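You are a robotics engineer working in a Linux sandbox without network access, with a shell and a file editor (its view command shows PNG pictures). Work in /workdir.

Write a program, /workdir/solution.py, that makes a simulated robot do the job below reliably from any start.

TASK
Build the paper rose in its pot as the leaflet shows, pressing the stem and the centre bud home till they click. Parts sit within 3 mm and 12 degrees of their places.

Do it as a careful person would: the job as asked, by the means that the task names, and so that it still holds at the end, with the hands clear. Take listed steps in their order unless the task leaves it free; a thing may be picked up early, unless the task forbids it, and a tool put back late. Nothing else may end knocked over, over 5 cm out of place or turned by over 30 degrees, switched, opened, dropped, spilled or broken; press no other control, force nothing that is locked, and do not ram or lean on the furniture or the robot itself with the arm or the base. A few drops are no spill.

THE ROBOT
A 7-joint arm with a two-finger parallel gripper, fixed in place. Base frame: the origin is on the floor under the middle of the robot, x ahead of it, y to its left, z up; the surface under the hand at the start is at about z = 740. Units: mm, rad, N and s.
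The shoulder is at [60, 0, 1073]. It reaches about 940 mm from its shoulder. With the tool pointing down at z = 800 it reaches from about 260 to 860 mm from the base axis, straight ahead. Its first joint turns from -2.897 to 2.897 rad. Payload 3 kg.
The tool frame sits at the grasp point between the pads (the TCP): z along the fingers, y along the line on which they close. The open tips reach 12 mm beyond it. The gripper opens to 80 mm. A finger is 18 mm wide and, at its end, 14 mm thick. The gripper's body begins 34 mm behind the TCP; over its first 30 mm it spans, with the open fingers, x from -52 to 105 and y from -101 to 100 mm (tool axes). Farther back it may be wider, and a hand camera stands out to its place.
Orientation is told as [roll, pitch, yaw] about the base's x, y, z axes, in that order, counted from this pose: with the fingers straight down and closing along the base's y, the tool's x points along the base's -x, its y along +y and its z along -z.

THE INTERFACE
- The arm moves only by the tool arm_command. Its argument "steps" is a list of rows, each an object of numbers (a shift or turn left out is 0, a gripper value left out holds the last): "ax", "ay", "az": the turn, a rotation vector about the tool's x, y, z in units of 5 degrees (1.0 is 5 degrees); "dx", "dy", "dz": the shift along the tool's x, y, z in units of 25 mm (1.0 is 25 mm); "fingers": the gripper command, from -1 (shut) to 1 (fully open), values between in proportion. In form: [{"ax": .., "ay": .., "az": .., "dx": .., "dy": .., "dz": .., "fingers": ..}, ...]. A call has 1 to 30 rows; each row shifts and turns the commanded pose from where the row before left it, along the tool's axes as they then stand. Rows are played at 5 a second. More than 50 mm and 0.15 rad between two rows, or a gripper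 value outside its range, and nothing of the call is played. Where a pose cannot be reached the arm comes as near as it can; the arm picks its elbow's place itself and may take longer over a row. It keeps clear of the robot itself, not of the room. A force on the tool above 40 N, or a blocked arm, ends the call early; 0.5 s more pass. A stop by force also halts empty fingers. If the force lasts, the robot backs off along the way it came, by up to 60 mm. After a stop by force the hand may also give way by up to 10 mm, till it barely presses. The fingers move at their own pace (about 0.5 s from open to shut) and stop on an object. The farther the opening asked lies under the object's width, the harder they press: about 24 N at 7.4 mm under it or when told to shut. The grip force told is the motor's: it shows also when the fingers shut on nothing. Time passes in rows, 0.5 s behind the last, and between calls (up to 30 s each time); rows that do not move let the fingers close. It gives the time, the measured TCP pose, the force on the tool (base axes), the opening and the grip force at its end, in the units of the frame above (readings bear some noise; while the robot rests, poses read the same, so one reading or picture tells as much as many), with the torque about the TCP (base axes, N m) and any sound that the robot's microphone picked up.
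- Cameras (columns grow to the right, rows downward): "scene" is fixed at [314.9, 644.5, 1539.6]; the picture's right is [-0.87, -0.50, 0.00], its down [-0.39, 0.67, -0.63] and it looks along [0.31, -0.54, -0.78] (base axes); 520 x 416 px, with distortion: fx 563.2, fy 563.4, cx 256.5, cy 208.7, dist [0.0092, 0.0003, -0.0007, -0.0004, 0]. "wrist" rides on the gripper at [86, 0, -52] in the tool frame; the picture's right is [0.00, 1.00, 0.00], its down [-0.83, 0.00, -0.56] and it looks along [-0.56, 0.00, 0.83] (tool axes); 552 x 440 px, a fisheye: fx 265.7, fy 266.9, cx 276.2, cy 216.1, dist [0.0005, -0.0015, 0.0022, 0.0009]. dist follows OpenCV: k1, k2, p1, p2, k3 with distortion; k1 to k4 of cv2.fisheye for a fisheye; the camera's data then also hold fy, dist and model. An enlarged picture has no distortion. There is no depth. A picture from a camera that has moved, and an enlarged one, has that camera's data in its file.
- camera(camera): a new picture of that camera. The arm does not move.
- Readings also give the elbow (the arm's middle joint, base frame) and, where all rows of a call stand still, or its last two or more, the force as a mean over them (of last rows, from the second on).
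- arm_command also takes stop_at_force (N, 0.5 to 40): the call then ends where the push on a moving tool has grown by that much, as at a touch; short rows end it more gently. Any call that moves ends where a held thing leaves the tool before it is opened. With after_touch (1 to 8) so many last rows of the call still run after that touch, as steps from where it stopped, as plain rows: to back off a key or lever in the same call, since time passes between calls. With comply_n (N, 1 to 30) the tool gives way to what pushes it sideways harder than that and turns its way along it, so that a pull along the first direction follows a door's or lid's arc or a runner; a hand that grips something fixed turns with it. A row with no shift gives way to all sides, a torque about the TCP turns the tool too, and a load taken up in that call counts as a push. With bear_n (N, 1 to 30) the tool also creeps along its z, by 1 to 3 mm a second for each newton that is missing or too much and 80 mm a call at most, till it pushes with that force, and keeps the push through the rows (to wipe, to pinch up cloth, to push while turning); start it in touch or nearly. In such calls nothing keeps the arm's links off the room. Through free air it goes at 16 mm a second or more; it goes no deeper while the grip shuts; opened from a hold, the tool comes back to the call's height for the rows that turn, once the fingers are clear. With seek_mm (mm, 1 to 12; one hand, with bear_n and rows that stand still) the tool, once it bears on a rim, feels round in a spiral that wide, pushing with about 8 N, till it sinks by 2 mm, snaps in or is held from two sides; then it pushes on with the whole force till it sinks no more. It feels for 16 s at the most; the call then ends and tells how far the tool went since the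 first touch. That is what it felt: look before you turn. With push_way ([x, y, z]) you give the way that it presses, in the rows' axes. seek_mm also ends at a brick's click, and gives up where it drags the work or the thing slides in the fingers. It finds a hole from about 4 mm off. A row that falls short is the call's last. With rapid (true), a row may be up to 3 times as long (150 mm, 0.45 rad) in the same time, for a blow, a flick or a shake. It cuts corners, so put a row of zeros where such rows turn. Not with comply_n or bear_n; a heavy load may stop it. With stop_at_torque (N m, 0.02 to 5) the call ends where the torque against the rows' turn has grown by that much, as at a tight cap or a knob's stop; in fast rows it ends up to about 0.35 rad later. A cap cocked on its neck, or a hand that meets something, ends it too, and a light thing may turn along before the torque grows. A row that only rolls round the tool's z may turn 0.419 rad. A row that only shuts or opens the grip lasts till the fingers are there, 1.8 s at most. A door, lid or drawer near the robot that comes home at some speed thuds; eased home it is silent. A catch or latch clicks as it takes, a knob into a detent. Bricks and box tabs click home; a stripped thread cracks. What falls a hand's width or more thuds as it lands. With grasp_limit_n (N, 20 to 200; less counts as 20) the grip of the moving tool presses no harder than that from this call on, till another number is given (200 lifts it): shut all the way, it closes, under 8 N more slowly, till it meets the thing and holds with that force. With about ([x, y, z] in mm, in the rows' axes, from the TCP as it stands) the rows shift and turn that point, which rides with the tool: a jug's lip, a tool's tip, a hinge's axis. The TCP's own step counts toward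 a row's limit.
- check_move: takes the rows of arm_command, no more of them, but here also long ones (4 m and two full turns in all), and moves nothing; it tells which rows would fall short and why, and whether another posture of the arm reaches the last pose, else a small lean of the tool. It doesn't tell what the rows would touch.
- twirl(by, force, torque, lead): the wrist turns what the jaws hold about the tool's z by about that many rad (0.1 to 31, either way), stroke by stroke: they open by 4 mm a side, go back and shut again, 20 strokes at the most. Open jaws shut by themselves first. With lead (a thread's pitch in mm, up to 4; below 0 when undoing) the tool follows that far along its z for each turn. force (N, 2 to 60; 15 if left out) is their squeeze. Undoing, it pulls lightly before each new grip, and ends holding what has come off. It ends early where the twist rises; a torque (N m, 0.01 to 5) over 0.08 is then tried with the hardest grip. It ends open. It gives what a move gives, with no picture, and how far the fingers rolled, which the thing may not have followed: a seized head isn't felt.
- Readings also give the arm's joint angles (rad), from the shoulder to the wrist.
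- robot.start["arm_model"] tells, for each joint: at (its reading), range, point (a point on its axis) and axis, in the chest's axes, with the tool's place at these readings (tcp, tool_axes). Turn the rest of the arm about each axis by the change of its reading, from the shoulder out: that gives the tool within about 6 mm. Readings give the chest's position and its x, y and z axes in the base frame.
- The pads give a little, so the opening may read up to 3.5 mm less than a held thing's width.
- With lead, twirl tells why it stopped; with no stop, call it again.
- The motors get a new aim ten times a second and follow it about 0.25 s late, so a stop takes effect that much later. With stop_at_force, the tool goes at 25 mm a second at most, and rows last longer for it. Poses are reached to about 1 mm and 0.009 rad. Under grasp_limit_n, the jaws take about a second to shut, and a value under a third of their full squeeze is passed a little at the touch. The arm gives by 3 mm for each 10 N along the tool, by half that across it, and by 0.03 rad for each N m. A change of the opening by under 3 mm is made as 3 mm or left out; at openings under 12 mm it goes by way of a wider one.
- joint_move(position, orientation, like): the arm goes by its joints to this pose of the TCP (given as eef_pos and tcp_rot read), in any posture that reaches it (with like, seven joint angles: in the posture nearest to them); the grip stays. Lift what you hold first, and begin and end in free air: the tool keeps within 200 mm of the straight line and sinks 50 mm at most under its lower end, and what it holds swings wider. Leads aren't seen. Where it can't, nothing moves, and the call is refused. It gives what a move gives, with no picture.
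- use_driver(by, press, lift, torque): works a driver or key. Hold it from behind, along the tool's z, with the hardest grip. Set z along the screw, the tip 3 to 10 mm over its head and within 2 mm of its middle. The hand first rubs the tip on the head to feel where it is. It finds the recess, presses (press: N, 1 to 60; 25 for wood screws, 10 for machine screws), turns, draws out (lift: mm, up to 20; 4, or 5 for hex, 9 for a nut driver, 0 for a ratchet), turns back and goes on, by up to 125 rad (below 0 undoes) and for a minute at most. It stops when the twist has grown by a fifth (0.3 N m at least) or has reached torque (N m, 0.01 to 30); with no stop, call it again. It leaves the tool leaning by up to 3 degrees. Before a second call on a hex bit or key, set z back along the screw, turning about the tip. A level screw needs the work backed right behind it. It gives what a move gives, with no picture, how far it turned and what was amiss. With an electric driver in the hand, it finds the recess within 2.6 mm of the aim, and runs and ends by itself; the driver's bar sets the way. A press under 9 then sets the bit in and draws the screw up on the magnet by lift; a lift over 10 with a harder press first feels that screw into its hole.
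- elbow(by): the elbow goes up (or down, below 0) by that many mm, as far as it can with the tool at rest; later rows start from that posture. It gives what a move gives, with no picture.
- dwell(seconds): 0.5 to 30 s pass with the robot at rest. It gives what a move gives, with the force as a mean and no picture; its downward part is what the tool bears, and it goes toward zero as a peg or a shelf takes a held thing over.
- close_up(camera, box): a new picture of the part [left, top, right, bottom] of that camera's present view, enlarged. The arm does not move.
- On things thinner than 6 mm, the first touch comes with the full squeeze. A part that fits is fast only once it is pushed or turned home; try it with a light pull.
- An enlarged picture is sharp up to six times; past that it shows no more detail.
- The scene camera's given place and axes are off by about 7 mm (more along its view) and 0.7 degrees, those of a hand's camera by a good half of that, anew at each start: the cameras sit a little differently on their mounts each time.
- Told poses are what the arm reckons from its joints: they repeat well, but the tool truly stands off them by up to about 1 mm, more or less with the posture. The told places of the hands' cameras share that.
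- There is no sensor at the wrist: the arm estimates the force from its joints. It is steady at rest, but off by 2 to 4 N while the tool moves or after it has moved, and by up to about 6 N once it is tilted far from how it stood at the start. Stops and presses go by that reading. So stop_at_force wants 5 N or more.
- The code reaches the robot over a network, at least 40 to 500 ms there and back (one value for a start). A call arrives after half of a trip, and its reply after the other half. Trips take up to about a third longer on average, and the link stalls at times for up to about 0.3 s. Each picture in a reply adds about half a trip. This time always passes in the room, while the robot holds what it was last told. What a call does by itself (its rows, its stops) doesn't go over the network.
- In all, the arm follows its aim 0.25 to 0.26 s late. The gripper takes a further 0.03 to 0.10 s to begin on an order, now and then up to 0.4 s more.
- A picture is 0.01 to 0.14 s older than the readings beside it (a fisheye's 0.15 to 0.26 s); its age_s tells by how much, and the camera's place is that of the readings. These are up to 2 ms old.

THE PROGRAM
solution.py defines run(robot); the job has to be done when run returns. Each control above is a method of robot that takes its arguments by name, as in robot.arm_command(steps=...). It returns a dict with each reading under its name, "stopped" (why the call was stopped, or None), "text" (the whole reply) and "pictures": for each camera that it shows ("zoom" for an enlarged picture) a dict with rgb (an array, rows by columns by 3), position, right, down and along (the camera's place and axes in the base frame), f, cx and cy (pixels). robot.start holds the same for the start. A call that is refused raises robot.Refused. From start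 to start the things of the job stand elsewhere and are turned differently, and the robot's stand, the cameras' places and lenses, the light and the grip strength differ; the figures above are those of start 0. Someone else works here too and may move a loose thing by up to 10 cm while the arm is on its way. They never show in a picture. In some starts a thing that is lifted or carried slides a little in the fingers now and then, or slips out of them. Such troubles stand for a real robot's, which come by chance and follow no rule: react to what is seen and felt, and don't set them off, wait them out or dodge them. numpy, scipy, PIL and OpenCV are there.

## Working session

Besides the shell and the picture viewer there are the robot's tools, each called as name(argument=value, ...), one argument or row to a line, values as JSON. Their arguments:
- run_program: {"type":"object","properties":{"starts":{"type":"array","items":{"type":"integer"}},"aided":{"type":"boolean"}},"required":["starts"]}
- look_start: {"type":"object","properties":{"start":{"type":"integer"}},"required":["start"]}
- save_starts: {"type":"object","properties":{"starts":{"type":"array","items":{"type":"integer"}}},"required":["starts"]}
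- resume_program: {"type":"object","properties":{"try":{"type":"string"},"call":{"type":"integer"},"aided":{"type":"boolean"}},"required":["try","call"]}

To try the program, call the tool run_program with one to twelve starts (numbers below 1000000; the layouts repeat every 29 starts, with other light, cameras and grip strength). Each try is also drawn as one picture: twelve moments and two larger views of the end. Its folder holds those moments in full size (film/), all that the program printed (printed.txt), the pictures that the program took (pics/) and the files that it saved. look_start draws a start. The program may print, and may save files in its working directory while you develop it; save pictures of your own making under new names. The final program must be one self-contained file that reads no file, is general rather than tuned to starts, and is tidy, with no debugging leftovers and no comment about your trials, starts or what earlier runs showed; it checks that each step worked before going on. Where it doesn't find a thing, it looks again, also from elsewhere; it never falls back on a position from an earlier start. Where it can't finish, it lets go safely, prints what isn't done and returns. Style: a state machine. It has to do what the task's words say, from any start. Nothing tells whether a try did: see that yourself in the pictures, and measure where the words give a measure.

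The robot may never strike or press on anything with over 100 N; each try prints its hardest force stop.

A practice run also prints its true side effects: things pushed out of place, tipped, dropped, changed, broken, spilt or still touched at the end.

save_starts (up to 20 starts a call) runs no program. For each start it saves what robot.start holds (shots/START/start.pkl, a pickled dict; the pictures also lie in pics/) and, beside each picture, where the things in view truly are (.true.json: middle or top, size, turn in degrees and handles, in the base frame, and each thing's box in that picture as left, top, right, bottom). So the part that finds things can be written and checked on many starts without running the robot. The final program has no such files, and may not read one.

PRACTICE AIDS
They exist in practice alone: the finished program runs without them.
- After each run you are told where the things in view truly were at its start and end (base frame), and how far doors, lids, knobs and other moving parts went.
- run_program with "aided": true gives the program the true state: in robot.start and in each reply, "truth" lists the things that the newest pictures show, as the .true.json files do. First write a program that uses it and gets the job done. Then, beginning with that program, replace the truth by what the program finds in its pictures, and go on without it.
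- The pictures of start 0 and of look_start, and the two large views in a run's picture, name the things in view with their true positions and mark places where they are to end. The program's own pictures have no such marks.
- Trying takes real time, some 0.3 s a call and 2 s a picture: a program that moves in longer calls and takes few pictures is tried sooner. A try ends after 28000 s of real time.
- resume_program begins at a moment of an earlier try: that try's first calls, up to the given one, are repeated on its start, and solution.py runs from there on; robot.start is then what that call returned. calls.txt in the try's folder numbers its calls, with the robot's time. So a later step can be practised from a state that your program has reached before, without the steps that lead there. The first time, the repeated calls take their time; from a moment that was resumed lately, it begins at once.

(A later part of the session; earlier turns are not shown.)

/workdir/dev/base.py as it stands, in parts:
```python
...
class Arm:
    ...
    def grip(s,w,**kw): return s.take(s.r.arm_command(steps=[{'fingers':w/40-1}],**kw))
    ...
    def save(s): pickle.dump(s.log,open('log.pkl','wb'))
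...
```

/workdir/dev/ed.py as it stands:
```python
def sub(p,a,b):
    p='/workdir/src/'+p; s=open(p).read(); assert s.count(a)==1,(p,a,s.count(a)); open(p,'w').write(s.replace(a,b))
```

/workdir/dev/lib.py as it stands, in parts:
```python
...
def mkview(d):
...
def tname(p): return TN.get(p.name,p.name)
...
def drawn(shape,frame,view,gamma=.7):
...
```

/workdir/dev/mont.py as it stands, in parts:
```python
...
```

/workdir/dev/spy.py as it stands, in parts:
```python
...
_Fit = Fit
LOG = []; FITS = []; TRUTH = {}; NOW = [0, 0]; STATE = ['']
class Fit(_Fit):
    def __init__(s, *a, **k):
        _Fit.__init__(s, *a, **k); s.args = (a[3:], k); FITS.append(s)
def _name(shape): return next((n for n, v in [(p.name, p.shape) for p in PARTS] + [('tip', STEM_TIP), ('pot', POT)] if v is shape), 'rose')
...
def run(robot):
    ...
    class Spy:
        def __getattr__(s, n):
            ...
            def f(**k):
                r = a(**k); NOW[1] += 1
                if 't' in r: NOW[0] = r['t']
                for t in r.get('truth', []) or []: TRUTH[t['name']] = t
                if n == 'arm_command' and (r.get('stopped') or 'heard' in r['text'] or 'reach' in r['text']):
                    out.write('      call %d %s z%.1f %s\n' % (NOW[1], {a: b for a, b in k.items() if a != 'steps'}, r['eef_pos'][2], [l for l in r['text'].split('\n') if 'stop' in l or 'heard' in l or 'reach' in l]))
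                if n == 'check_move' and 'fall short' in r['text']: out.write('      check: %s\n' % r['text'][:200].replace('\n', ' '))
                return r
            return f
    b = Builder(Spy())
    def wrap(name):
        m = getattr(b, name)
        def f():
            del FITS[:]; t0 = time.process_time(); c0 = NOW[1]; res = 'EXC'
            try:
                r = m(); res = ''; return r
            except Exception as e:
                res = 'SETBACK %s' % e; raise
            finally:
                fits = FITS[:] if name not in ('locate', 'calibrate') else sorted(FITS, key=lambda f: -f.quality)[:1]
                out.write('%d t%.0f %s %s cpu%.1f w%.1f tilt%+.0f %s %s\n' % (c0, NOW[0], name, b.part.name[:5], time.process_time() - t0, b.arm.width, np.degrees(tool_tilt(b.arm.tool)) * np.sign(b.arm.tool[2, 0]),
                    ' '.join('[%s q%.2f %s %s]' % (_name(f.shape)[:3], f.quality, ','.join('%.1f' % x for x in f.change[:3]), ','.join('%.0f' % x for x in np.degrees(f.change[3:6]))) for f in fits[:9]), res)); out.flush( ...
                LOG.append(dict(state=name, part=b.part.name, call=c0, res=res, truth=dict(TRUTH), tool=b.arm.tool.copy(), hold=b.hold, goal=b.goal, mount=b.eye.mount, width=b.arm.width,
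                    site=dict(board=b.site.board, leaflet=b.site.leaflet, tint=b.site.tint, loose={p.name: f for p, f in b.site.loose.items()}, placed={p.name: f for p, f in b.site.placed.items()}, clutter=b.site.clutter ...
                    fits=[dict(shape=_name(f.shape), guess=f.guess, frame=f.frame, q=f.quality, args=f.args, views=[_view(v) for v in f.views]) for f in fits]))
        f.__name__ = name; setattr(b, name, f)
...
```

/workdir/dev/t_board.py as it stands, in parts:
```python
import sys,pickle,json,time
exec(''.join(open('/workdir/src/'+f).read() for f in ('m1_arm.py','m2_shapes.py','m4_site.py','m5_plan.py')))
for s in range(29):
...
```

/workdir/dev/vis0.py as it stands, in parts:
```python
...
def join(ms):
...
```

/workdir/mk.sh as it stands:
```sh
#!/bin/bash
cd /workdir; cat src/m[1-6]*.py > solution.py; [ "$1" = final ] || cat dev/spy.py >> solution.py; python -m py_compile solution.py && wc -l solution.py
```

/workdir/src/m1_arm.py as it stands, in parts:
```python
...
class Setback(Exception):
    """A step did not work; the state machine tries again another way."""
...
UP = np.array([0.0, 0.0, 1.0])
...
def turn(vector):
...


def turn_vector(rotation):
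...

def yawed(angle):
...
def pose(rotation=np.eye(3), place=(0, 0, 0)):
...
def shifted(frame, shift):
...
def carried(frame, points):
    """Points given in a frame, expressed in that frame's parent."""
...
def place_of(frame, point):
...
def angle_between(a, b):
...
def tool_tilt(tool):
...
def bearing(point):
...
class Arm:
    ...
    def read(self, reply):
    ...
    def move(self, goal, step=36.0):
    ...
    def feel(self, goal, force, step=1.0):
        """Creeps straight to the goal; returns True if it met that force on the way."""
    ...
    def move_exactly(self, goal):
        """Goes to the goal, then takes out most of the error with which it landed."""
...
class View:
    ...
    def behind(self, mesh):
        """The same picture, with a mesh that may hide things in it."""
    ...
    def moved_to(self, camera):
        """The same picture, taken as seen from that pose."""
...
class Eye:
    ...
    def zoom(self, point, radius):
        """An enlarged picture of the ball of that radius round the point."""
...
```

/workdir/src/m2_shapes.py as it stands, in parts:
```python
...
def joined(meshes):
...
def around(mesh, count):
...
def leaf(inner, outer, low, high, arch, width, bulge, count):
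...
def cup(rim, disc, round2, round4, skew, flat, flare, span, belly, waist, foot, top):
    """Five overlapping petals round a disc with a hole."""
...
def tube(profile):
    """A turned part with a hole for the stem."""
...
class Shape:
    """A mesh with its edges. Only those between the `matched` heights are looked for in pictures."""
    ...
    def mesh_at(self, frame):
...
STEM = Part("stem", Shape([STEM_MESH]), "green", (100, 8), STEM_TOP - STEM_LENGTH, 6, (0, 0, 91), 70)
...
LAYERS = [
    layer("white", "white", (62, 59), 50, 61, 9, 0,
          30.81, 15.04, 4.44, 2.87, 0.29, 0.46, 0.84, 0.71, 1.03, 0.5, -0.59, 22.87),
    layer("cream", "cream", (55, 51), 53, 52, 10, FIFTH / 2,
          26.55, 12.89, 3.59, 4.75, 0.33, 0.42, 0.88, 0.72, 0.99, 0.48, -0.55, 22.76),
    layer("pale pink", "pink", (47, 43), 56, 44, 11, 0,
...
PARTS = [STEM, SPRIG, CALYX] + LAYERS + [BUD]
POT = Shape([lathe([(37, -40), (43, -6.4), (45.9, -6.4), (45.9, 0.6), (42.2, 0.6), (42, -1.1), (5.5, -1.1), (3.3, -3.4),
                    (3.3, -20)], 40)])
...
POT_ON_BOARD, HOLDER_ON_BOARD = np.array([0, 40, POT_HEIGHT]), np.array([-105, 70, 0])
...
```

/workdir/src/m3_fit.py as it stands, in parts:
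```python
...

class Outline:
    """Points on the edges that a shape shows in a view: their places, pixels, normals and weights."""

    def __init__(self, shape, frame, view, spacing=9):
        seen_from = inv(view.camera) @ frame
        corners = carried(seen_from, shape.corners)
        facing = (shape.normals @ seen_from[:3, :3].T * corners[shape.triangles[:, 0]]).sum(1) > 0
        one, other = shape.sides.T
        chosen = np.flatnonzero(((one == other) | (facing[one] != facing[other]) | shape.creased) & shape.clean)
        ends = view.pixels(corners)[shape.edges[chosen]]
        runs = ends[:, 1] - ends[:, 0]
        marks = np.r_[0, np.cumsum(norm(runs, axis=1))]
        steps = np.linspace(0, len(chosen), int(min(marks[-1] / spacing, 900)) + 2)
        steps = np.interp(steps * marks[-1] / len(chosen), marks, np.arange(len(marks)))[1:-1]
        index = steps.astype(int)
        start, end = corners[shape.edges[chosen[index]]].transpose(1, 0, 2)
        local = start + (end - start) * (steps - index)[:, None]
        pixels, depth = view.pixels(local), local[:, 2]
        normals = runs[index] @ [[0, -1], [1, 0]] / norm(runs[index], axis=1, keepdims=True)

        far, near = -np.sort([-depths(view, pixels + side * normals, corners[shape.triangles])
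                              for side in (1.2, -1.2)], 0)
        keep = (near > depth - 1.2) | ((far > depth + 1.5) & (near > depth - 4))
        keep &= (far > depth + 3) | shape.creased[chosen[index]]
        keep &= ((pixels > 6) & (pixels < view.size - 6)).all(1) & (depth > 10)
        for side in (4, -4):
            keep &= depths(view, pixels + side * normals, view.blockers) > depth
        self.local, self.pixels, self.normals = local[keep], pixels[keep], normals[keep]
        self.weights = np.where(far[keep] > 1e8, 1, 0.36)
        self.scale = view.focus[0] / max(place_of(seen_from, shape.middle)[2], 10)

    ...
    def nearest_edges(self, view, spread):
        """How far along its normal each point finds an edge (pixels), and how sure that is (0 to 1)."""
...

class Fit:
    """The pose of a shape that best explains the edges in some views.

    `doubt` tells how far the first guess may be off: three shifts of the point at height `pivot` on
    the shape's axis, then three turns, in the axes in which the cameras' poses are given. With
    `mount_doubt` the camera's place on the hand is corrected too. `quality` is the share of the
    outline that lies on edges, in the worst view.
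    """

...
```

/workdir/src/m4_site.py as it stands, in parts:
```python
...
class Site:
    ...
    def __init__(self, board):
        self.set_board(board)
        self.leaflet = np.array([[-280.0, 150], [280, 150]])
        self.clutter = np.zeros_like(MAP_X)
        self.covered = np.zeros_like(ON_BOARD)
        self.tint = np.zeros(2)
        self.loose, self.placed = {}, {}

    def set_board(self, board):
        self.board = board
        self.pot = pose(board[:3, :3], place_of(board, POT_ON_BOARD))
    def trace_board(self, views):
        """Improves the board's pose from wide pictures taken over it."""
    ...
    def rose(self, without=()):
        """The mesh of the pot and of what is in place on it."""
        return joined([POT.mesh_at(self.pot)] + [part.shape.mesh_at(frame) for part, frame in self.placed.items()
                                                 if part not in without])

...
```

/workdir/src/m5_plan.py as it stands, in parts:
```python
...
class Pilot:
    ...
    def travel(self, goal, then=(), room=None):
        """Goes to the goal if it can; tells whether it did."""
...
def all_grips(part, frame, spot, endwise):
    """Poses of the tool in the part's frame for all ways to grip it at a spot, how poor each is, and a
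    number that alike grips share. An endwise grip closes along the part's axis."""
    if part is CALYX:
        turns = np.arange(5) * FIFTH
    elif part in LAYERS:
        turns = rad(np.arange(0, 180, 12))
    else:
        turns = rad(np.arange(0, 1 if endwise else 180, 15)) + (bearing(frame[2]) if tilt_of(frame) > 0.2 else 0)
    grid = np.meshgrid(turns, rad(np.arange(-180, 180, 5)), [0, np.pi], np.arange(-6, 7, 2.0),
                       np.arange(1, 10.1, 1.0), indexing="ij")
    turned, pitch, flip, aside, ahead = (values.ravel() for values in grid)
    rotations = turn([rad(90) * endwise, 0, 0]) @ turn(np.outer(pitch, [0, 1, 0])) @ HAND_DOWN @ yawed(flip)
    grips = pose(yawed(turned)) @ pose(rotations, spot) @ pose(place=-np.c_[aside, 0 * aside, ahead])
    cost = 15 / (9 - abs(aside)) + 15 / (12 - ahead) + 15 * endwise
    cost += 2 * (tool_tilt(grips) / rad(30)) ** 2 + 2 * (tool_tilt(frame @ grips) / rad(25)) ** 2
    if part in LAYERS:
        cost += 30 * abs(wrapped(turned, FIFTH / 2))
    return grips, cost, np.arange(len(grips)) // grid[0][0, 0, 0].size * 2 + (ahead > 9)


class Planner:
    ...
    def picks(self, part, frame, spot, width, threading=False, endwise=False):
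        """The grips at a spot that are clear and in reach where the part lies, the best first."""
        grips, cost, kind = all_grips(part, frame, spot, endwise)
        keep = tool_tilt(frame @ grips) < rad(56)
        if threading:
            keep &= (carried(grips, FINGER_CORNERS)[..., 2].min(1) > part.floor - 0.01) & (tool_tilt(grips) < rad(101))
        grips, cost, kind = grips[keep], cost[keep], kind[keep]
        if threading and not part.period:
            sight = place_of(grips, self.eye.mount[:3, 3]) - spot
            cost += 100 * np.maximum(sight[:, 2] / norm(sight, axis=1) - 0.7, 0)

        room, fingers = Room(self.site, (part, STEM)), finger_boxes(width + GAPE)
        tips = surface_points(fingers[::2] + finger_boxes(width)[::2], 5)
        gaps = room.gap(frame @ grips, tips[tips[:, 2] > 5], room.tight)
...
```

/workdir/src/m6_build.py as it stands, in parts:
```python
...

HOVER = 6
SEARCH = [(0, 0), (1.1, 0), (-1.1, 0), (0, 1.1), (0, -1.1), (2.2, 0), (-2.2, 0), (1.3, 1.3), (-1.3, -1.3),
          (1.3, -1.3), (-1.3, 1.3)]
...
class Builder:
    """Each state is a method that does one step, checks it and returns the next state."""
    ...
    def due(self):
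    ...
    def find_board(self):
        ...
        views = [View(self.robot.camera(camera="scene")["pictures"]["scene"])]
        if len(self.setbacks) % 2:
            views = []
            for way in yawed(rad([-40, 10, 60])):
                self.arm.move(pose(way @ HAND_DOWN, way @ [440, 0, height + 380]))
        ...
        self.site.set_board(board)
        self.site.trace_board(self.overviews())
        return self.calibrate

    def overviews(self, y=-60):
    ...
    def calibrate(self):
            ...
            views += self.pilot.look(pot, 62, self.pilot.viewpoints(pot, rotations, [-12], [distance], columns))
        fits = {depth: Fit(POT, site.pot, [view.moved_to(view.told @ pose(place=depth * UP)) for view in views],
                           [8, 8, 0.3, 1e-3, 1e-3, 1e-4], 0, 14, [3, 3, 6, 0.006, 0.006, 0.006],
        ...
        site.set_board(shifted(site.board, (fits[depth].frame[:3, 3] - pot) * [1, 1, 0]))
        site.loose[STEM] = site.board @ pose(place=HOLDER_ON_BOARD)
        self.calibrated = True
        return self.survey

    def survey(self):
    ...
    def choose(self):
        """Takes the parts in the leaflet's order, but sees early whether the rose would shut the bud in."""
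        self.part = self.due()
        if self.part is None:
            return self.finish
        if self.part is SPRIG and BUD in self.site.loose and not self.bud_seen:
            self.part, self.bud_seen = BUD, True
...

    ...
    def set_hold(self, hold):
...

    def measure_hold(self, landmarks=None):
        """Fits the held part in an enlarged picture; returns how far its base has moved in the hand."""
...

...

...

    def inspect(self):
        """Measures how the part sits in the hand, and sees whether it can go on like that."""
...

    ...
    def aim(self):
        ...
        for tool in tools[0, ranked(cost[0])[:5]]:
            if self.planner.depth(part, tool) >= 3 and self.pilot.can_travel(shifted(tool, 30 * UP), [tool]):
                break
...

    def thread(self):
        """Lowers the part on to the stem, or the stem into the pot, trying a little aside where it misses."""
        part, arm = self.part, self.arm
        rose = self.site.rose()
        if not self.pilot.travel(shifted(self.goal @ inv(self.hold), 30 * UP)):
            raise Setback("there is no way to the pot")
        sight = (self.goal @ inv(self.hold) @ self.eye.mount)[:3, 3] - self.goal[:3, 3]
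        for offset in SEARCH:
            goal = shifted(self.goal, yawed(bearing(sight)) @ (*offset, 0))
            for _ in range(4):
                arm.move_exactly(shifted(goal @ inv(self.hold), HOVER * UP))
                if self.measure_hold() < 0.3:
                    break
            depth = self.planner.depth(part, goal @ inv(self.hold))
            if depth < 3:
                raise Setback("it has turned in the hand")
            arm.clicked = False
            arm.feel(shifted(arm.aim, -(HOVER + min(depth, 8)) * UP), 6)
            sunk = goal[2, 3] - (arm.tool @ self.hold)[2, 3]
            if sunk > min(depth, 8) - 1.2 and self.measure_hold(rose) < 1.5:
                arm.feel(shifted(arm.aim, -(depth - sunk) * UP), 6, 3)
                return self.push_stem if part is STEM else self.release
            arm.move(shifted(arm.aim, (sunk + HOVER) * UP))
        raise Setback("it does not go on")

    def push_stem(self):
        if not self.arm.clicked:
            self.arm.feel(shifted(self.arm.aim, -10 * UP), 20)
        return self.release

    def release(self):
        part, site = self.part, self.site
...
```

```bash
cd /workdir/dev; python - <<'EOF'
from ed import sub
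F='m6_build.py'
s=open('/workdir/src/'+F).read()
a=s.index("    def thread(self):"); b=s.index("    def push_stem(self):")
s=s[:a]+'''    def thread(self):
        """Lowers the part on to the stem, or the stem into the pot, trying a little aside where it misses."""
        part, arm = self.part, self.arm
        sight = (self.goal @ inv(self.hold) @ self.eye.mount)[:3, 3] - self.goal[:3, 3]
        for offset in SEARCH:
            goal = shifted(self.goal, yawed(bearing(sight)) @ (*offset, 0))
            if not self.pilot.travel(shifted(goal @ inv(self.hold), CLEAR * UP)):
                raise Setback("there is no way to the pot")
            self.measure_hold()
            tool = goal @ inv(self.hold)
            depth = self.planner.depth(part, tool)
            if depth < 3 or angle_between(tool, arm.aim) > rad(12):
                raise Setback("it has turned in the hand")
            arm.move(shifted(tool, CLEAR * UP))
            arm.move_exactly(shifted(tool, HOVER * UP))
            arm.clicked = False
            arm.feel(shifted(arm.aim, -(HOVER + min(depth, 8)) * UP), 6)
            sunk = goal[2, 3] - (arm.tool @ self.hold)[2, 3]
            if sunk > 2.2 and self.is_on(goal):
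                arm.feel(shifted(arm.aim, -(depth - sunk) * UP), 6, 3)
                return self.push_stem if part is STEM else self.release
            arm.move(shifted(arm.aim, (sunk + CLEAR) * UP), 15)
        raise Setback("it does not go on")

    def is_on(self, goal):
        """Whether the part has sunk with the hand, rather than given way in the fingers."""
        fit = self.fit_hold([0])
        base = (self.arm.tool @ fit.frame)[:3, 3]
        return fit.quality < 0.45 or (base[2] < goal[2, 3] - 1.5 and angle_between(fit.frame, self.hold) < rad(6))

'''+s[b:]
a=s.index("    def measure_hold("); b=s.index("    def inspect(self):")
s=s[:a]+'''    def fit_hold(self, pitches):
        """The fit of the held part to an enlarged picture, tried as turned in the fingers by those degrees."""
        part, best = self.part, None
        view = self.eye.zoom(place_of(self.arm.tool @ self.hold, part.shape.middle), part.shape.radius + 8)
        view = view.behind(self.site.rose()).moved_to(self.eye.mount)
        pads = pose(place=7 * UP)
        for pitch in rad(pitches):
            guess = pads @ pose(turn([0, pitch, 0])) @ inv(pads) @ self.hold
            fit = Fit(part.shape, guess, [view], [2, 1.5, 2, 0.06, 0.12, 0.1], part.grip[2])
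            best = fit if best is None or fit.quality > best.quality else best
            if best.quality > part.clear_fit:
                break
        return best

    def measure_hold(self):
        fit = self.fit_hold([0, -8, 8, -18, 18, -30, 30, -45, 45])
        if fit.quality < 0.5:
            raise Setback("it cannot be made out in the hand")
        self.set_hold(fit.frame)

'''.replace("part.clear_fit","(0.62 if part in LAYERS else 0.8)")+s[b:]
open('/workdir/src/'+F,'w').write(s)
sub(F,"HOVER = 6\n","CLEAR, HOVER = 28, 4         # heights over the stem's tip at which a part is measured and lined up\n")
sub(F,"shifted(tool, 30 * UP), [tool])","shifted(tool, CLEAR * UP), [tool])")
sub(F,'''        self.part = self.due()
        if self.part is None:
            return self.finish
''','''        if self.due() is None:
            return self.finish
        self.part = self.due()
''')
sub(F,'''        site.loose[STEM] = site.board @ pose(place=HOLDER_ON_BOARD)
        self.calibrated = True''','''        self.calibrated = True''')
sub(F,'''        self.site.trace_board(self.overviews())
''','''        self.site.trace_board(self.overviews())
        self.site.loose = {} if self.site.placed else {STEM: self.site.board @ pose(place=HOLDER_ON_BOARD)}
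''')
sub(F,'''        fits = {depth: Fit(POT''','''        views = [view.behind(site.rose((POT,))) for view in views] if site.placed else views
        fits = {depth: Fit(POT''')
sub(F,'''            return self.survey
        return self.put_down''','''            return self.survey if self.setbacks.count(self.due()) % 3 else self.find_board
        return self.put_down''')
sub(F,'''        if len(self.setbacks) % 2:
            views = []
''','''        if len(self.setbacks) % 2 and not self.calibrated:
            views = []
''')
sub('m4_site.py','''        self.set_board(board)
        self.leaflet =''','''        self.board, self.loose, self.placed = board, {}, {}
        self.set_board(board)
        self.leaflet =''')
sub('m4_site.py','''        self.tint = np.zeros(2)
        self.loose, self.placed = {}, {}

    def set_board(self, board):
''','''        self.tint = np.zeros(2)

    def set_board(self, board):
        self.placed = {part: board @ inv(self.board) @ frame for part, frame in self.placed.items()}
''')
sub('m4_site.py','''        return joined([POT.mesh_at(self.pot)] + [part.shape.mesh_at(frame) for part, frame in self.placed.items()
                                                 if part not in without])''','''        meshes = [part.shape.mesh_at(frame) for part, frame in self.placed.items() if part not in without]
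        return joined(meshes + [POT.mesh_at(self.pot)] * (POT not in without))''')
sub('m5_plan.py',"cost += 2 * (tool_tilt(grips) / rad(30)) ** 2 + 2 * (tool_tilt(frame @ grips) / rad(25)) ** 2","cost += 2 * (tool_tilt(grips) / rad(30)) ** 2 + 2 * (tool_tilt(frame @ grips) / rad(25)) ** 2")
sub('m5_plan.py','''        if threading and not part.period:
''','''        cost += threading * 4 * (tool_tilt(grips) / rad(50)) ** 4
        if threading and not part.period:
''')
s=open('spy.py').read()
s=s.replace("s.args = (a[3:], k); FITS.append(s)","s.args = (a[3:], k); s.truth = dict(TRUTH); s.tool = B[0].arm.tool.copy(); FITS.append(s)").replace("STATE = ['']","B = []")
s=s.replace("    b = Builder(Spy())\n","""    b = Builder(Spy()); B.append(b); feel = b.arm.feel
    def felt(goal, force, step=1.0):
        r = feel(goal, force, step)
        if b.hold is not None and b.goal is not None and norm((b.goal - b.arm.tool @ b.hold)[:2, 3]) < 9:
            d = (b.arm.tool @ b.hold - b.goal)[:3, 3]; e = yawed(bearing((b.arm.tool @ b.eye.mount - b.goal)[:3, 3])).T @ d
            out.write('      feel %s %s\\n' % (r, e.round(1)))
        return r
    b.arm.feel = felt
""").replace("args=f.args,","args=f.args, truth=f.truth, tool=f.tool,")
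s=s.replace("""if n == 'arm_command' and (r.get('stopped') or""","""if n == 'arm_command' and ((r.get('stopped') and 'as was asked' not in r['text']) or""").replace("[l for l in r['text'].split('\\n') if 'stop' in l","[l[:110] for l in r['text'].split('\\n') if 'stopped' in l")
open('spy.py','w').write(s)
EOF
/workdir/mk.sh
```

```text
1772 solution.py
```

run_program(
  starts=[0,2,3,4,5,6,7,8],
  aided=true,
)

```text
start 0: the program ran to its end; ended at 695 s after 669 calls; force stops 0; side effects: none; picture: runs/022_start0/film.png
truly, at the start (base frame, mm): leaf sprig middle [686.0, 428.0, 764.0], turned -109.0 degrees; green calyx middle [460.0, 68.0, 750.0], turned -34.0 degrees; white petal layer middle [622.0, -5.0, 760.0], turned 178.0 degrees; cream petal layer middle [605.0, 373.0, 760.0], turned 100.0 degrees; pale pink petal layer middle [564.0, 282.0, 760.0], turned -62.0 degrees; deep pink petal layer middle [597.0, -76.0, 760.0], turned -47.0 degrees; red petal layer middle [693.0, 333.0, 760.0], turned 164.0 degrees; rose stem middle [687.0, 295.0, 798.0], turned -90.0 degrees; centre bud middle [569.0, 177.0, 757.0], turned -18.0 degrees; plaster-filled flower pot middle [657.0, 190.0, 774.0], turned -90.0 degrees; rose project board middle [617.0, 190.0, 754.0], turned -90.0 degrees
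truly, at the end (base frame, mm): leaf sprig middle [657.0, 190.0, 814.0], turned 90.0 degrees; white petal layer middle [657.0, 190.0, 860.0], turned -90.0 degrees; cream petal layer middle [657.0, 190.0, 863.0], turned -90.0 degrees; pale pink petal layer middle [657.0, 190.0, 866.0], turned -19.0 degrees; deep pink petal layer middle [657.0, 190.0, 869.0], turned -18.0 degrees; red petal layer middle [657.0, 190.0, 872.0], turned 52.0 degrees; centre bud middle [657.0, 190.0, 880.0], turned -108.0 degrees; rose leaflet middle [876.0, 156.0, 873.0], turned -90.0 degrees; plaster-filled flower pot middle [657.0, 190.0, 774.0], turned -90.0 degrees; rose project board middle [617.0, 190.0, 754.0], turned -90.0 degrees
cream petal layer: it has moved
centre bud: no viewpoint is in reach
The rose is built.

start 2: the program ran to its end; ended at 768 s after 791 calls; force stops 0; side effects: none; picture: runs/022_start2/film.png
truly, at the start (base frame, mm): leaf sprig middle [158.0, 723.0, 764.0], turned -41.0 degrees; green calyx middle [307.0, 783.0, 759.0], turned 87.0 degrees; white petal layer middle [431.0, 404.0, 760.0], turned 47.0 degrees; cream petal layer middle [259.0, 706.0, 760.0], turned -150.0 degrees; pale pink petal layer middle [525.0, 344.0, 760.0], turned 42.0 degrees; deep pink petal layer middle [499.0, 514.0, 760.0], turned -48.0 degrees; red petal layer middle [327.0, 582.0, 760.0], turned -86.0 degrees; rose stem middle [383.0, 730.0, 798.0], turned -45.0 degrees; centre bud middle [399.0, 696.0, 757.0], turned -97.0 degrees
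truly, at the end (base frame, mm): leaf sprig middle [436.0, 634.0, 814.0], turned -46.0 degrees; green calyx middle [438.0, 635.0, 839.0], turned 27.0 degrees; white petal layer middle [436.0, 634.0, 860.0], turned -46.0 degrees; cream petal layer middle [436.0, 635.0, 863.0], turned -118.0 degrees; pale pink petal layer middle [436.0, 634.0, 866.0], turned -116.0 degrees; deep pink petal layer middle [436.0, 634.0, 869.0], turned -117.0 degrees; red petal layer middle [436.0, 634.0, 872.0], turned 171.0 degrees; centre bud middle [436.0, 634.0, 880.0], turned -81.0 degrees; plaster-filled flower pot middle [436.0, 634.0, 774.0], turned -45.0 degrees; rose leaflet middle [619.0, 761.0, 873.0], turned -47.0 degrees; rose project board middle [408.0, 606.0, 754.0], turned -45.0 degrees
calyx: no viewpoint is in reach
calyx: no viewpoint is in reach
calyx: no viewpoint is in reach
calyx: it has turned in the hand
cream petal layer: it is not where it was expected
centre bud: no viewpoint is in reach
centre bud: no viewpoint is in reach
The rose is built.

start 3: the program ran to its end; ended at 826 s after 815 calls; force stops 0; side effects: none; picture: runs/022_start3/film.png
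truly, at the start (base frame, mm): leaf sprig middle [615.0, 385.0, 764.0], turned -130.0 degrees; green calyx middle [504.0, 334.0, 759.0], turned -102.0 degrees; white petal layer middle [607.0, -139.0, 760.0], turned 81.0 degrees; cream petal layer middle [631.0, 247.0, 760.0], turned 103.0 degrees; pale pink petal layer middle [716.0, -38.0, 760.0], turned -56.0 degrees; deep pink petal layer middle [455.0, -33.0, 751.0], turned 60.0 degrees; red petal layer middle [527.0, -185.0, 760.0], turned 54.0 degrees; rose stem middle [687.0, 195.0, 798.0], turned -90.0 degrees; centre bud middle [566.0, 97.0, 757.0], turned 33.0 degrees
truly, at the end (base frame, mm): leaf sprig middle [657.0, 90.0, 814.0], turned 91.0 degrees; green calyx middle [657.0, 88.0, 839.0], turned -89.0 degrees; white petal layer middle [657.0, 91.0, 860.0], turned 125.0 degrees; cream petal layer middle [657.0, 91.0, 863.0], turned -15.0 degrees; pale pink petal layer middle [657.0, 90.0, 866.0], turned -20.0 degrees; deep pink petal layer middle [657.0, 90.0, 869.0], turned 52.0 degrees; red petal layer middle [657.0, 90.0, 872.0], turned -18.0 degrees; centre bud middle [657.0, 90.0, 880.0], turned -106.0 degrees; rose leaflet middle [888.0, 120.0, 873.0], turned -89.0 degrees; plaster-filled flower pot middle [657.0, 90.0, 774.0], turned -90.0 degrees; rose project board middle [617.0, 90.0, 754.0], turned -90.0 degrees
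calyx: it has moved
calyx: it has turned in the hand
centre bud: no viewpoint is in reach
centre bud: no viewpoint is in reach
centre bud: no viewpoint is in reach
The rose is built.

start 4: the program ran to its end; ended at 678 s after 610 calls; force stops 0; side effects: none; picture: runs/022_start4/film.png
truly, at the start (base frame, mm): leaf sprig middle [668.0, 312.0, 764.0], turned 89.0 degrees; green calyx middle [494.0, 162.0, 759.0], turned 63.0 degrees; white petal layer middle [730.0, -236.0, 760.0], turned -13.0 degrees; cream petal layer middle [500.0, 275.0, 760.0], turned 112.0 degrees; pale pink petal layer middle [495.0, 47.0, 760.0], turned -166.0 degrees; deep pink petal layer middle [370.0, -90.0, 751.0], turned -171.0 degrees; red petal layer middle [554.0, -241.0, 760.0], turned -52.0 degrees; rose stem middle [687.0, 145.0, 798.0], turned -90.0 degrees; centre bud middle [578.0, 69.0, 757.0], turned 112.0 degrees; plaster-filled flower pot middle [657.0, 40.0, 774.0], turned -90.0 degrees; rose project board middle [617.0, 40.0, 754.0], turned -90.0 degrees
truly, at the end (base frame, mm): leaf sprig middle [657.0, 40.0, 814.0], turned -89.0 degrees; green calyx middle [656.0, 42.0, 839.0], turned 127.0 degrees; white petal layer middle [657.0, 40.0, 860.0], turned 55.0 degrees; cream petal layer middle [657.0, 40.0, 863.0], turned -17.0 degrees; pale pink petal layer middle [657.0, 40.0, 866.0], turned -162.0 degrees; deep pink petal layer middle [657.0, 40.0, 869.0], turned -162.0 degrees; red petal layer middle [657.0, 40.0, 872.0], turned -89.0 degrees; centre bud middle [657.0, 40.0, 880.0], turned -152.0 degrees; plaster-filled flower pot middle [657.0, 40.0, 774.0], turned -90.0 degrees; rose leaflet middle [890.0, 100.0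, 873.0], turned -85.0 degrees; rose project board middle [617.0, 40.0, 754.0], turned -90.0 degrees
The rose is built.

start 5: the program ran to its end; ended at 777 s after 669 calls; force stops 0; side effects: none; picture: runs/022_start5/film.png
truly, at the start (base frame, mm): leaf sprig middle [699.0, 419.0, 764.0], turned 89.0 degrees; green calyx middle [619.0, 466.0, 759.0], turned 75.0 degrees; white petal layer middle [527.0, 118.0, 756.0], turned -123.0 degrees; cream petal layer middle [538.0, 294.0, 760.0], turned 12.0 degrees; pale pink petal layer middle [766.0, -23.0, 760.0], turned -96.0 degrees; deep pink petal layer middle [741.0, -97.0, 760.0], turned 162.0 degrees; red petal layer middle [649.0, 268.0, 760.0], turned 171.0 degrees; rose stem middle [737.0, 295.0, 798.0], turned -90.0 degrees; centre bud middle [600.0, 225.0, 757.0], turned 147.0 degrees; floral cloth middle [794.0, -325.0, 766.0], its own corners [[837.0, -369.0, 740.0], [747.0, -463.0, 758.0], [662.0, -245.0, 740.0], [809.0, -143.0, 740.0]], 29% lying open
truly, at the end (base frame, mm): leaf sprig middle [707.0, 190.0, 814.0], turned -90.0 degrees; green calyx middle [706.0, 192.0, 839.0], turned 126.0 degrees; white petal layer middle [707.0, 190.0, 860.0], turned -92.0 degrees; cream petal layer middle [707.0, 190.0, 863.0], turned 52.0 degrees; pale pink petal layer middle [707.0, 190.0, 866.0], turned -91.0 degrees; deep pink petal layer middle [707.0, 190.0, 869.0], turned -90.0 degrees; red petal layer middle [707.0, 191.0, 872.0], turned -162.0 degrees; centre bud middle [707.0, 190.0, 880.0], turned -134.0 degrees; rose leaflet middle [931.0, 232.0, 873.0], turned -86.0 degrees; plaster-filled flower pot middle [707.0, 190.0, 774.0], turned -90.0 degrees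; rose project board middle [667.0, 190.0, 754.0], turned -90.0 degrees
calyx: it has turned in the hand
white petal layer: no viewpoint is in reach
white petal layer: no viewpoint is in reach
The rose is built.

start 6: the program ran to its end; ended at 640 s after 617 calls; force stops 0; side effects: none; picture: runs/022_start6/film.png
truly, at the start (base frame, mm): leaf sprig middle [667.0, 378.0, 764.0], turned 28.0 degrees; green calyx middle [563.0, 220.0, 759.0], turned -35.0 degrees; white petal layer middle [580.0, -200.0, 760.0], turned 100.0 degrees; cream petal layer middle [570.0, 349.0, 760.0], turned -135.0 degrees; pale pink petal layer middle [688.0, 207.0, 760.0], turned -63.0 degrees; deep pink petal layer middle [663.0, -52.0, 760.0], turned 49.0 degrees; red petal layer middle [555.0, -94.0, 760.0], turned -134.0 degrees; rose stem middle [737.0, 195.0, 798.0], turned -90.0 degrees; centre bud middle [597.0, 158.0, 757.0], turned -118.0 degrees
truly, at the end (base frame, mm): leaf sprig middle [707.0, 90.0, 814.0], turned -90.0 degrees; green calyx middle [708.0, 92.0, 839.0], turned 56.0 degrees; white petal layer middle [706.0, 90.0, 860.0], turned 55.0 degrees; cream petal layer middle [707.0, 90.0, 863.0], turned -91.0 degrees; pale pink petal layer middle [706.0, 90.0, 866.0], turned -18.0 degrees; deep pink petal layer middle [706.0, 90.0, 869.0], turned -18.0 degrees; red petal layer middle [707.0, 90.0, 872.0], turned -18.0 degrees; centre bud middle [707.0, 90.0, 880.0], turned -122.0 degrees; rose leaflet middle [939.0, 140.0, 873.0], turned -96.0 degrees; plaster-filled flower pot middle [707.0, 90.0, 774.0], turned -90.0 degrees; rose project board middle [667.0, 90.0, 754.0], turned -90.0 degrees
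The rose is built.

start 7: the program ran to its end; ended at 762 s after 673 calls; force stops 0; side effects: none; picture: runs/022_start7/film.png
truly, at the start (base frame, mm): leaf sprig middle [766.0, 333.0, 764.0], turned -60.0 degrees; green calyx middle [591.0, 124.0, 759.0], turned -22.0 degrees; white petal layer middle [711.0, -130.0, 760.0], turned -168.0 degrees; cream petal layer middle [575.0, 246.0, 760.0], turned 144.0 degrees; pale pink petal layer middle [558.0, -142.0, 760.0], turned 114.0 degrees; deep pink petal layer middle [663.0, -43.0, 760.0], turned 67.0 degrees; red petal layer middle [545.0, -204.0, 760.0], turned 146.0 degrees; rose stem middle [737.0, 145.0, 798.0], turned -90.0 degrees; centre bud middle [629.0, 26.0, 757.0], turned 28.0 degrees
truly, at the end (base frame, mm): leaf sprig middle [706.0, 40.0, 814.0], turned 90.0 degrees; green calyx middle [708.0, 40.0, 839.0], turned -20.0 degrees; white petal layer middle [707.0, 40.0, 860.0], turned 124.0 degrees; cream petal layer middle [707.0, 40.0, 863.0], turned -17.0 degrees; pale pink petal layer middle [706.0, 40.0, 866.0], turned -161.0 degrees; deep pink petal layer middle [707.0, 40.0, 869.0], turned -19.0 degrees; red petal layer middle [707.0, 40.0, 872.0], turned -90.0 degrees; centre bud middle [707.0, 40.0, 880.0], turned -87.0 degrees; rose leaflet middle [944.0, 42.0, 873.0], turned -88.0 degrees; plaster-filled flower pot middle [707.0, 40.0, 774.0], turned -90.0 degrees; rose project board middle [667.0, 40.0, 754.0], turned -90.0 degrees
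red petal layer: it has turned in the hand
centre bud: no viewpoint is in reach
centre bud: no viewpoint is in reach
centre bud: no viewpoint is in reach
centre bud: it has turned in the hand
The rose is built.

start 8: the program ran to its end; ended at 653 s after 637 calls; force stops 0; side effects: none; picture: runs/022_start8/film.png
truly, at the start (base frame, mm): leaf sprig middle [425.0, 760.0, 764.0], turned -39.0 degrees; green calyx middle [399.0, 327.0, 750.0], turned 125.0 degrees; white petal layer middle [702.0, 381.0, 760.0], turned 64.0 degrees; cream petal layer middle [332.0, 682.0, 760.0], turned 138.0 degrees; pale pink petal layer middle [569.0, 433.0, 760.0], turned -179.0 degrees; deep pink petal layer middle [525.0, 343.0, 760.0], turned -62.0 degrees; red petal layer middle [430.0, 384.0, 752.0], turned 164.0 degrees; rose stem middle [454.0, 659.0, 798.0], turned -45.0 degrees; centre bud middle [481.0, 464.0, 757.0], turned 51.0 degrees; rose project board middle [479.0, 535.0, 754.0], turned -45.0 degrees; plaster-filled flower pot middle [507.0, 564.0, 774.0], turned -45.0 degrees
truly, at the end (base frame, mm): leaf sprig middle [507.0, 563.0, 814.0], turned -45.0 degrees; green calyx middle [505.0, 564.0, 839.0], turned 170.0 degrees; white petal layer middle [507.0, 563.0, 860.0], turned 170.0 degrees; cream petal layer middle [507.0, 563.0, 863.0], turned 28.0 degrees; pale pink petal layer middle [507.0, 563.0, 866.0], turned 169.0 degrees; deep pink petal layer middle [507.0, 563.0, 869.0], turned -117.0 degrees; red petal layer middle [507.0, 563.0, 872.0], turned 99.0 degrees; centre bud middle [507.0, 563.0, 880.0], turned -103.0 degrees; plaster-filled flower pot middle [507.0, 563.0, 774.0], turned -45.0 degrees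; rose project board middle [479.0, 535.0, 754.0], turned -45.0 degrees; rose leaflet middle [726.0, 692.0, 873.0], turned -41.0 degrees
The rose is built.
```

```bash
cd /workdir/dev; cat > t_log.py <<'EOF'
from lib import *
from collections import defaultdict
E=defaultdict(list)
for f in sorted(sum([glob.glob('/workdir/runs/%s_start*/log.pkl'%r) for r in sys.argv[1:]],[])):
    for e in pickle.load(open(f,'rb')):
        if e['state'] in('inspect','thread') and e['fits']:
            p=next(p for p in PARTS if p.name==e['part']); x=e['fits'][0]; t=x['truth'].get(tname(p))
            if t is None or x['q']<.6 or tool_tilt(x['tool'])>.2 or t['tilt']>8: continue
            mid={'leaf sprig':15,'calyx':10,'stem':49,'centre bud':16}.get(p.name,11)
            c=place_of(inv(x['tool']),t['centre']); m=place_of(x['frame'],mid*UP); E[p.name].append(m-c)
for k,v in E.items(): v=np.array(v); print(k[:5],len(v),v.mean(0).round(2),v.std(0).round(2))
EOF
python t_log.py 022; cd ../runs; for s in 0 2 3 4 5 6 7 8; do echo -n "$s: "; awk '/feel/{printf "%s%s ", ($2=="True"?"T":""), substr($0,index($0,"[")); n++} / thread /{ if (n>2) printf "<%s>\n   ", $4; else printf "\r"; n=0}' 022_start$s/trace.txt | tr -s ' ' | sed 's/.*\r//' | cut -c1-250; echo; done
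```

```text
stem 16 [-0.04  0.45  0.83] [0.86 0.63 0.7 ]
leaf  14 [-0.23  0.48  1.05] [0.66 0.68 0.41]
calyx 19 [-1.79  0.54  1.62] [1.43 1.79 0.36]
white 12 [-2.    0.61  1.53] [0.82 0.56 0.56]
cream 16 [-0.26  0.36  0.28] [0.65 0.69 0.52]
pale  16 [-0.09  0.23  0.33] [0.72 0.5  0.4 ]
deep  14 [-0.5   0.62  0.24] [1.   0.64 0.68]
red p 15 [-0.15  0.34  0.44] [0.66 0.53 0.3 ]
centr 9 [ 0.24  0.42 -0.12] [0.44 0.44 0.42]
0: [ -2.1 -0.2 -21.8] [ 0.2 0.1 -8.1] [ -0.1 -0.2 -62.7] <leaf>
T[-0.5 0.9 1.3] [ 1.2 -0.3 -4. ] [ 1.2 -0.3 -4. ] <deep>

2: [ -0.9 -0.1 -21.7] [-0.4 0.3 -8. ] [ -0.1 -0.1 -17.9] <leaf>
T[-0.7 0. -1. ] [ 1.1 -0.2 -6.4] [ 1. -0.1 -6.4] <pale>

3: [ -1.4 -0.2 -22.2] [ 0.1 0.1 -8.3] [ 0.1 0.2 -62.9] <leaf>
T[-0.1 -0.1 -1.4] T[ 1.2 0.3 -1.7] [-2. 0.3 -7.4] [ -2.1 0. -21.3] <white>

4: [ -2.4 0.1 -22. ] [ 0.1 0.2 -8.1] [ -0.1 -0.4 -64.3] <leaf>

5: [ -1.9 0.4 -20.4] [ 0.1 0.6 -7.1] [ -0.3 -0. -63.4] <leaf>
T[-0.2 0.1 -2.2] T[ 0.4 0.5 -2. ] [-1.1 -0. -8.4] [ -0.9 -0.1 -21. ] <white>
 T[-1.2 0.3 -0. ] [ 1.7 -0.5 -7.2] [ 1.8 -0.6 -7.2] <cream>

6: [ -2.3 0. -22.2] [ 0.2 -0.2 -7.7] [ -0.1 -0.2 -19.6] <leaf>

7: [ -1.1 -0.1 -22.7] [ 0.6 -0.1 -7.5] [ 0.6 0.1 -68.4] <leaf>

8: [ -1.8 0.1 -21.2] [-0.2 0.2 -7.1] [ -0.5 -0.1 -67.5] <leaf>
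```

```bash
cd /workdir/dev; cat > t_hand.py <<'EOF'
from lib import *
from collections import defaultdict
from PIL import Image
E=defaultdict(list); ims=[]
for f in sorted(sum([glob.glob('/workdir/runs/%s_start*/log.pkl'%r) for r in sys.argv[1:]],[])):
    L=pickle.load(open(f,'rb'))
    for a,e in zip(L,L[1:]):
        if e['state']=='inspect' and a['state']=='grasp' and e['fits']:
            p=next(p for p in PARTS if p.name==e['part']); x=e['fits'][0]; t=x['truth'].get(tname(p))
            if t is None or x['q']<.6 or tool_tilt(x['tool'])>.2 or t['tilt']>8: continue
            mid={'leaf sprig':15,'calyx':10,'stem':49,'centre bud':16}.get(p.name,11)
            c=place_of(inv(x['tool']),t['centre']); E[p.name].append(np.r_[place_of(x['guess'],mid*UP)-c,place_of(x['frame'],mid*UP)-place_of(x['guess'],mid*UP)])
            if p.name[:5] in('white','calyx','deep ') and len(E[p.name])==2: ims.append(drawn(p.shape,x['frame'],mkview(x['views'][0])))
for k,v in E.items(): v=np.array(v); print(k[:5],len(v),v.mean(0).round(2),v.std(0).round(2))
Image.fromarray(np.hstack([cv2.resize(i,(500,500)) for i in ims])).save('/tmp/h.png')
EOF
python t_hand.py 022
```

```text
stem 8 [ 0.57 -0.16  0.16 -0.48  0.5   0.53] [0.98 0.4  0.42 0.44 0.21 0.43]
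leaf  7 [ 0.23  0.22  0.67 -0.42  0.36  0.28] [0.64 0.19 0.63 0.87 0.63 0.52]
calyx 9 [ 0.4   0.17  0.67 -1.91  0.37  0.86] [1.34 1.76 0.41 0.37 0.45 0.31]
white 6 [ 0.33 -0.41 -0.23 -2.03  0.81  1.4 ] [0.98 0.41 0.61 0.68 0.28 0.54]
cream 8 [ 0.33  0.26 -0.31 -0.51  0.15  0.52] [0.75 0.39 0.46 0.64 0.79 0.6 ]
pale  8 [ 0.24 -0.23  0.13 -0.34  0.27  0.14] [0.8  0.56 0.47 0.36 0.6  0.23]
deep  7 [-0.29 -0.06 -0.11 -0.26  0.6   0.39] [0.65 0.64 0.47 0.59 0.54 0.4 ]
red p 7 [-0.14 -0.13 -0.2   0.05  0.5   0.4 ] [0.54 0.61 0.26 0.31 0.67 0.19]
centr 5 [ 0.31  0.31 -0.19 -0.3   0.17 -0.  ] [0.14 0.75 0.36 0.38 0.36 0.21]
```

View /tmp/h.png

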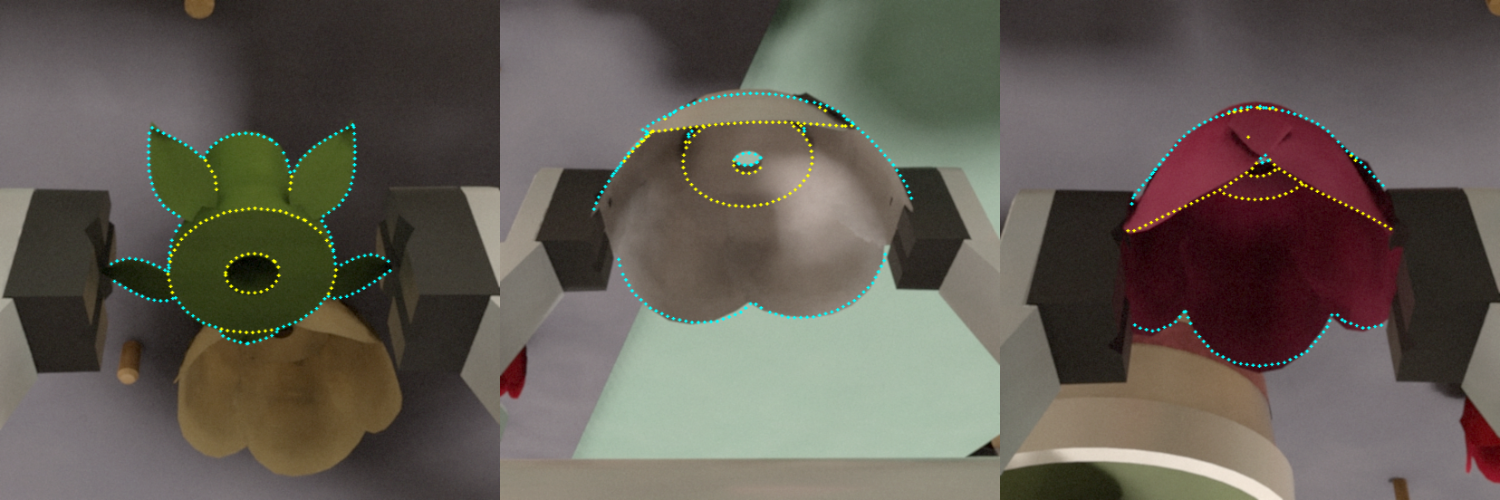

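```bash
cd /workdir/dev; cat > refit.py <<'EOF'
from lib import *
from multiprocessing import Pool
import re
src=open('/workdir/src/m3_fit.py').read(); src=src[src.index('class Outline'):src.index('class Fit')]
exec(src.replace("        self.weights =","        self.edge, self.t = chosen[index][keep], (steps - index)[keep]\n        self.weights ="))
m2=open('/workdir/src/m2_shapes.py').read()
CP=[eval('['+x+']') for x in re.findall(r'layer\("[^\n]*\n\s+([-\d., ]+)\)',m2)]
MODELS={p.name:(lambda t:cup(*t),CP[i],[1,1,1.5,1.5,.4,.5,.8,.06,.4,.6,1,.7]+[.5]*(len(CP[i])-12)) for i,p in enumerate(LAYERS)}
MODELS['calyx']=(lambda t:around(leaf(*t[:7],7),5)+[tube([(t[7],0),(t[8],t[9]),(t[10],t[11]),(t[10],t[12])])],[9,21.26,18.64,12.95,.26,4,.85,6.56,7,7.63,10.46,16.72,19.7],[.01,1,1,1,.5,.5,.1,.5,.5,2,.5,1,.5])
MODELS['leaf sprig']=(lambda t:around(leaf(*t[:7],9),2)+[tube([(t[7],0),(t[7],t[8])])],[4.86,44,8.2,24.4,.8,12,.83,6.5,29.8],[1,1,1,1,.5,.5,.1,.3,.5])
OBS={k:[] for k in MODELS}
for f in sorted(sum([glob.glob('/workdir/runs/%s_start*/log.pkl'%r) for r in sys.argv[1:]],[])):
    L=pickle.load(open(f,'rb'))
    for a,e in zip(L,L[1:]):
        if e['part'] in OBS and e['fits'] and not e['res']:
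            x=e['fits'][0]
            if x['q']<.6: continue
            if e['state']=='locate': OBS[e['part']].append((x['frame'],x['frame'],x['views'],5.,0))
            if e['state']=='inspect' and a['state']=='grasp': OBS[e['part']].append((x['frame'],x['guess'],x['views'],3. if e['part']=='calyx' else .7,1))
def job(name):
    make,t0,sig=MODELS[name]; t0=np.array(t0,float); sig=np.array(sig,float); t=t0.copy(); n=len(t); obs=OBS[name]
    F=[o[0].copy() for o in obs]; V=[[mkview(v) for v in o[2]] for o in obs]; qs=[]
    for it,spread in enumerate((2,6,5,4,4,3,3,2,2,2)):
        S=Shape(make(t)); D=np.stack([(joined(make(t+1e-3*np.eye(n)[k]))[0]-S.corners)/1e-3 for k in range(n)],-1)
        N=n+6*len(obs); A=np.zeros((N,N)); b=np.zeros(N); A[:n,:n]=np.diag(sig**-2.)*20; b[:n]=-20*(t-t0)/sig**2; q=[[],[]]
        for i,o in enumerate(obs):
            ix=np.r_[np.arange(n),n+6*i+np.arange(6)]
            for v in V[i]:
                ol=Outline(S,F[i],v); off,sure=ol.nearest_edges(v,spread); l=ol.local
                outer=np.c_[ol.normals,-(ol.normals*l[:,:2]).sum(1)/l[:,2]]@v.camera[:3,:3].T
                d=D[S.edges[ol.edge,0]]*(1-ol.t)[:,None,None]+D[S.edges[ol.edge,1]]*ol.t[:,None,None]
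                J=np.c_[np.einsum('pi,pik->pk',outer@F[i][:3,:3],d),outer,np.cross(carried(v.camera,l)-F[i][:3,3],outer)]
                e=off*l[:,2]/v.focus[0]; w=ol.weights*sure/.16/(1+(e/(.09*spread))**2)*.3
                A[np.ix_(ix,ix)]+=J.T@(J*w[:,None]); b[ix]+=J.T@(w*e)
                q[o[4]].append(np.average(np.minimum(sure/.3,1)*np.exp(-.5*(e/.35)**2),weights=ol.weights))
            j=ix[n:]; s=np.r_[[o[3]]*3,[.05]*3]**-2.*(5 if o[4] else 1); A[j,j]+=s; b[j]-=s*np.r_[(F[i]-o[1])[:3,3],turn_vector(F[i][:3,:3]@o[1][:3,:3].T)]
        qs.append([np.mean(x) for x in q])
        if it==0: continue
        st=np.linalg.solve(A,b); t+=st[:n]
        for i in range(len(obs)): x=st[n+6*i:][:6]; F[i]=pose(turn(x[3:])@F[i][:3,:3],F[i][:3,3]+x[:3])
    dd=np.array([(Fit(S,F[i],V[i],[2,1.5,2,.06,.12,.1],21).frame-o[1])[:3,3] for i,o in enumerate(obs) if o[4]])
    print(name[:5],len(obs),np.round(qs[0],2),np.round(qs[-1],2),', '.join('%g'%x for x in t.round(2)),'|',dd.mean(0).round(2),dd.std(0).round(2),flush=True)
with Pool(2) as P: P.map(job,list(MODELS),1)
EOF
OMP_NUM_THREADS=1 OPENBLAS_NUM_THREADS=1 python refit.py 021 022
```

```text
white 19 [0.69 0.69] [0.74 0.56] 30.94, 14.88, 4.43, 2.82, 0.35, 0.47, 0.91, 0.71, 1, 0.5, -0.57, 22.83 | [-1.83  0.51  1.17] [0.83 0.3  0.6 ]
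cream 21 [0.71 0.73] [0.76 0.62] 26.72, 12.71, 3.64, 4.65, 0.37, 0.44, 0.96, 0.72, 0.99, 0.52, -0.54, 22.73 | [-0.74 -0.07  0.42] [0.75 0.91 0.46]
pale  20 [0.78 0.73] [0.84 0.68] 22.58, 10.87, 4.76, 2.45, 0.41, 0.09, 1.51, 0.7, 0.96, 0.78, 0.29, 23.06 | [-0.53  0.41  0.32] [0.22 0.61 0.25]
deep  22 [0.8  0.76] [0.83 0.7 ] 18.34, 8.77, 3.94, 4.56, 0.34, 0.23, 1.63, 0.73, 0.86, 1, 0.67, 22.8 | [0.33 0.67 0.01] [0.84 0.49 0.47]
calyx 23 [0.9  0.91] [0.94 0.91] 9, 21.38, 18.51, 12.84, 0.17, 4.02, 0.85, 6.54, 6.91, 7.95, 10.48, 16.81, 19.77 | [-1.69  0.39  0.68] [0.33 0.54 0.3 ]
leaf  20 [0.9  0.91] [0.93 0.56] 4.87, 44.12, 8.1, 24.44, 0.7, 12.03, 0.83, 6.5, 29.8 | [-0.68  0.46  0.4 ] [0.8  0.7  0.43]
red p 22 [0.8  0.85] [0.84 0.74] 14.12, 6.68, 2.84, 5.7, 0.36, 0.12, 1.58, 0.74, 0.74, 1.05, 1.18, 22.83 | [-0.41  0.3   0.43] [0.67 0.83 0.2 ]
```

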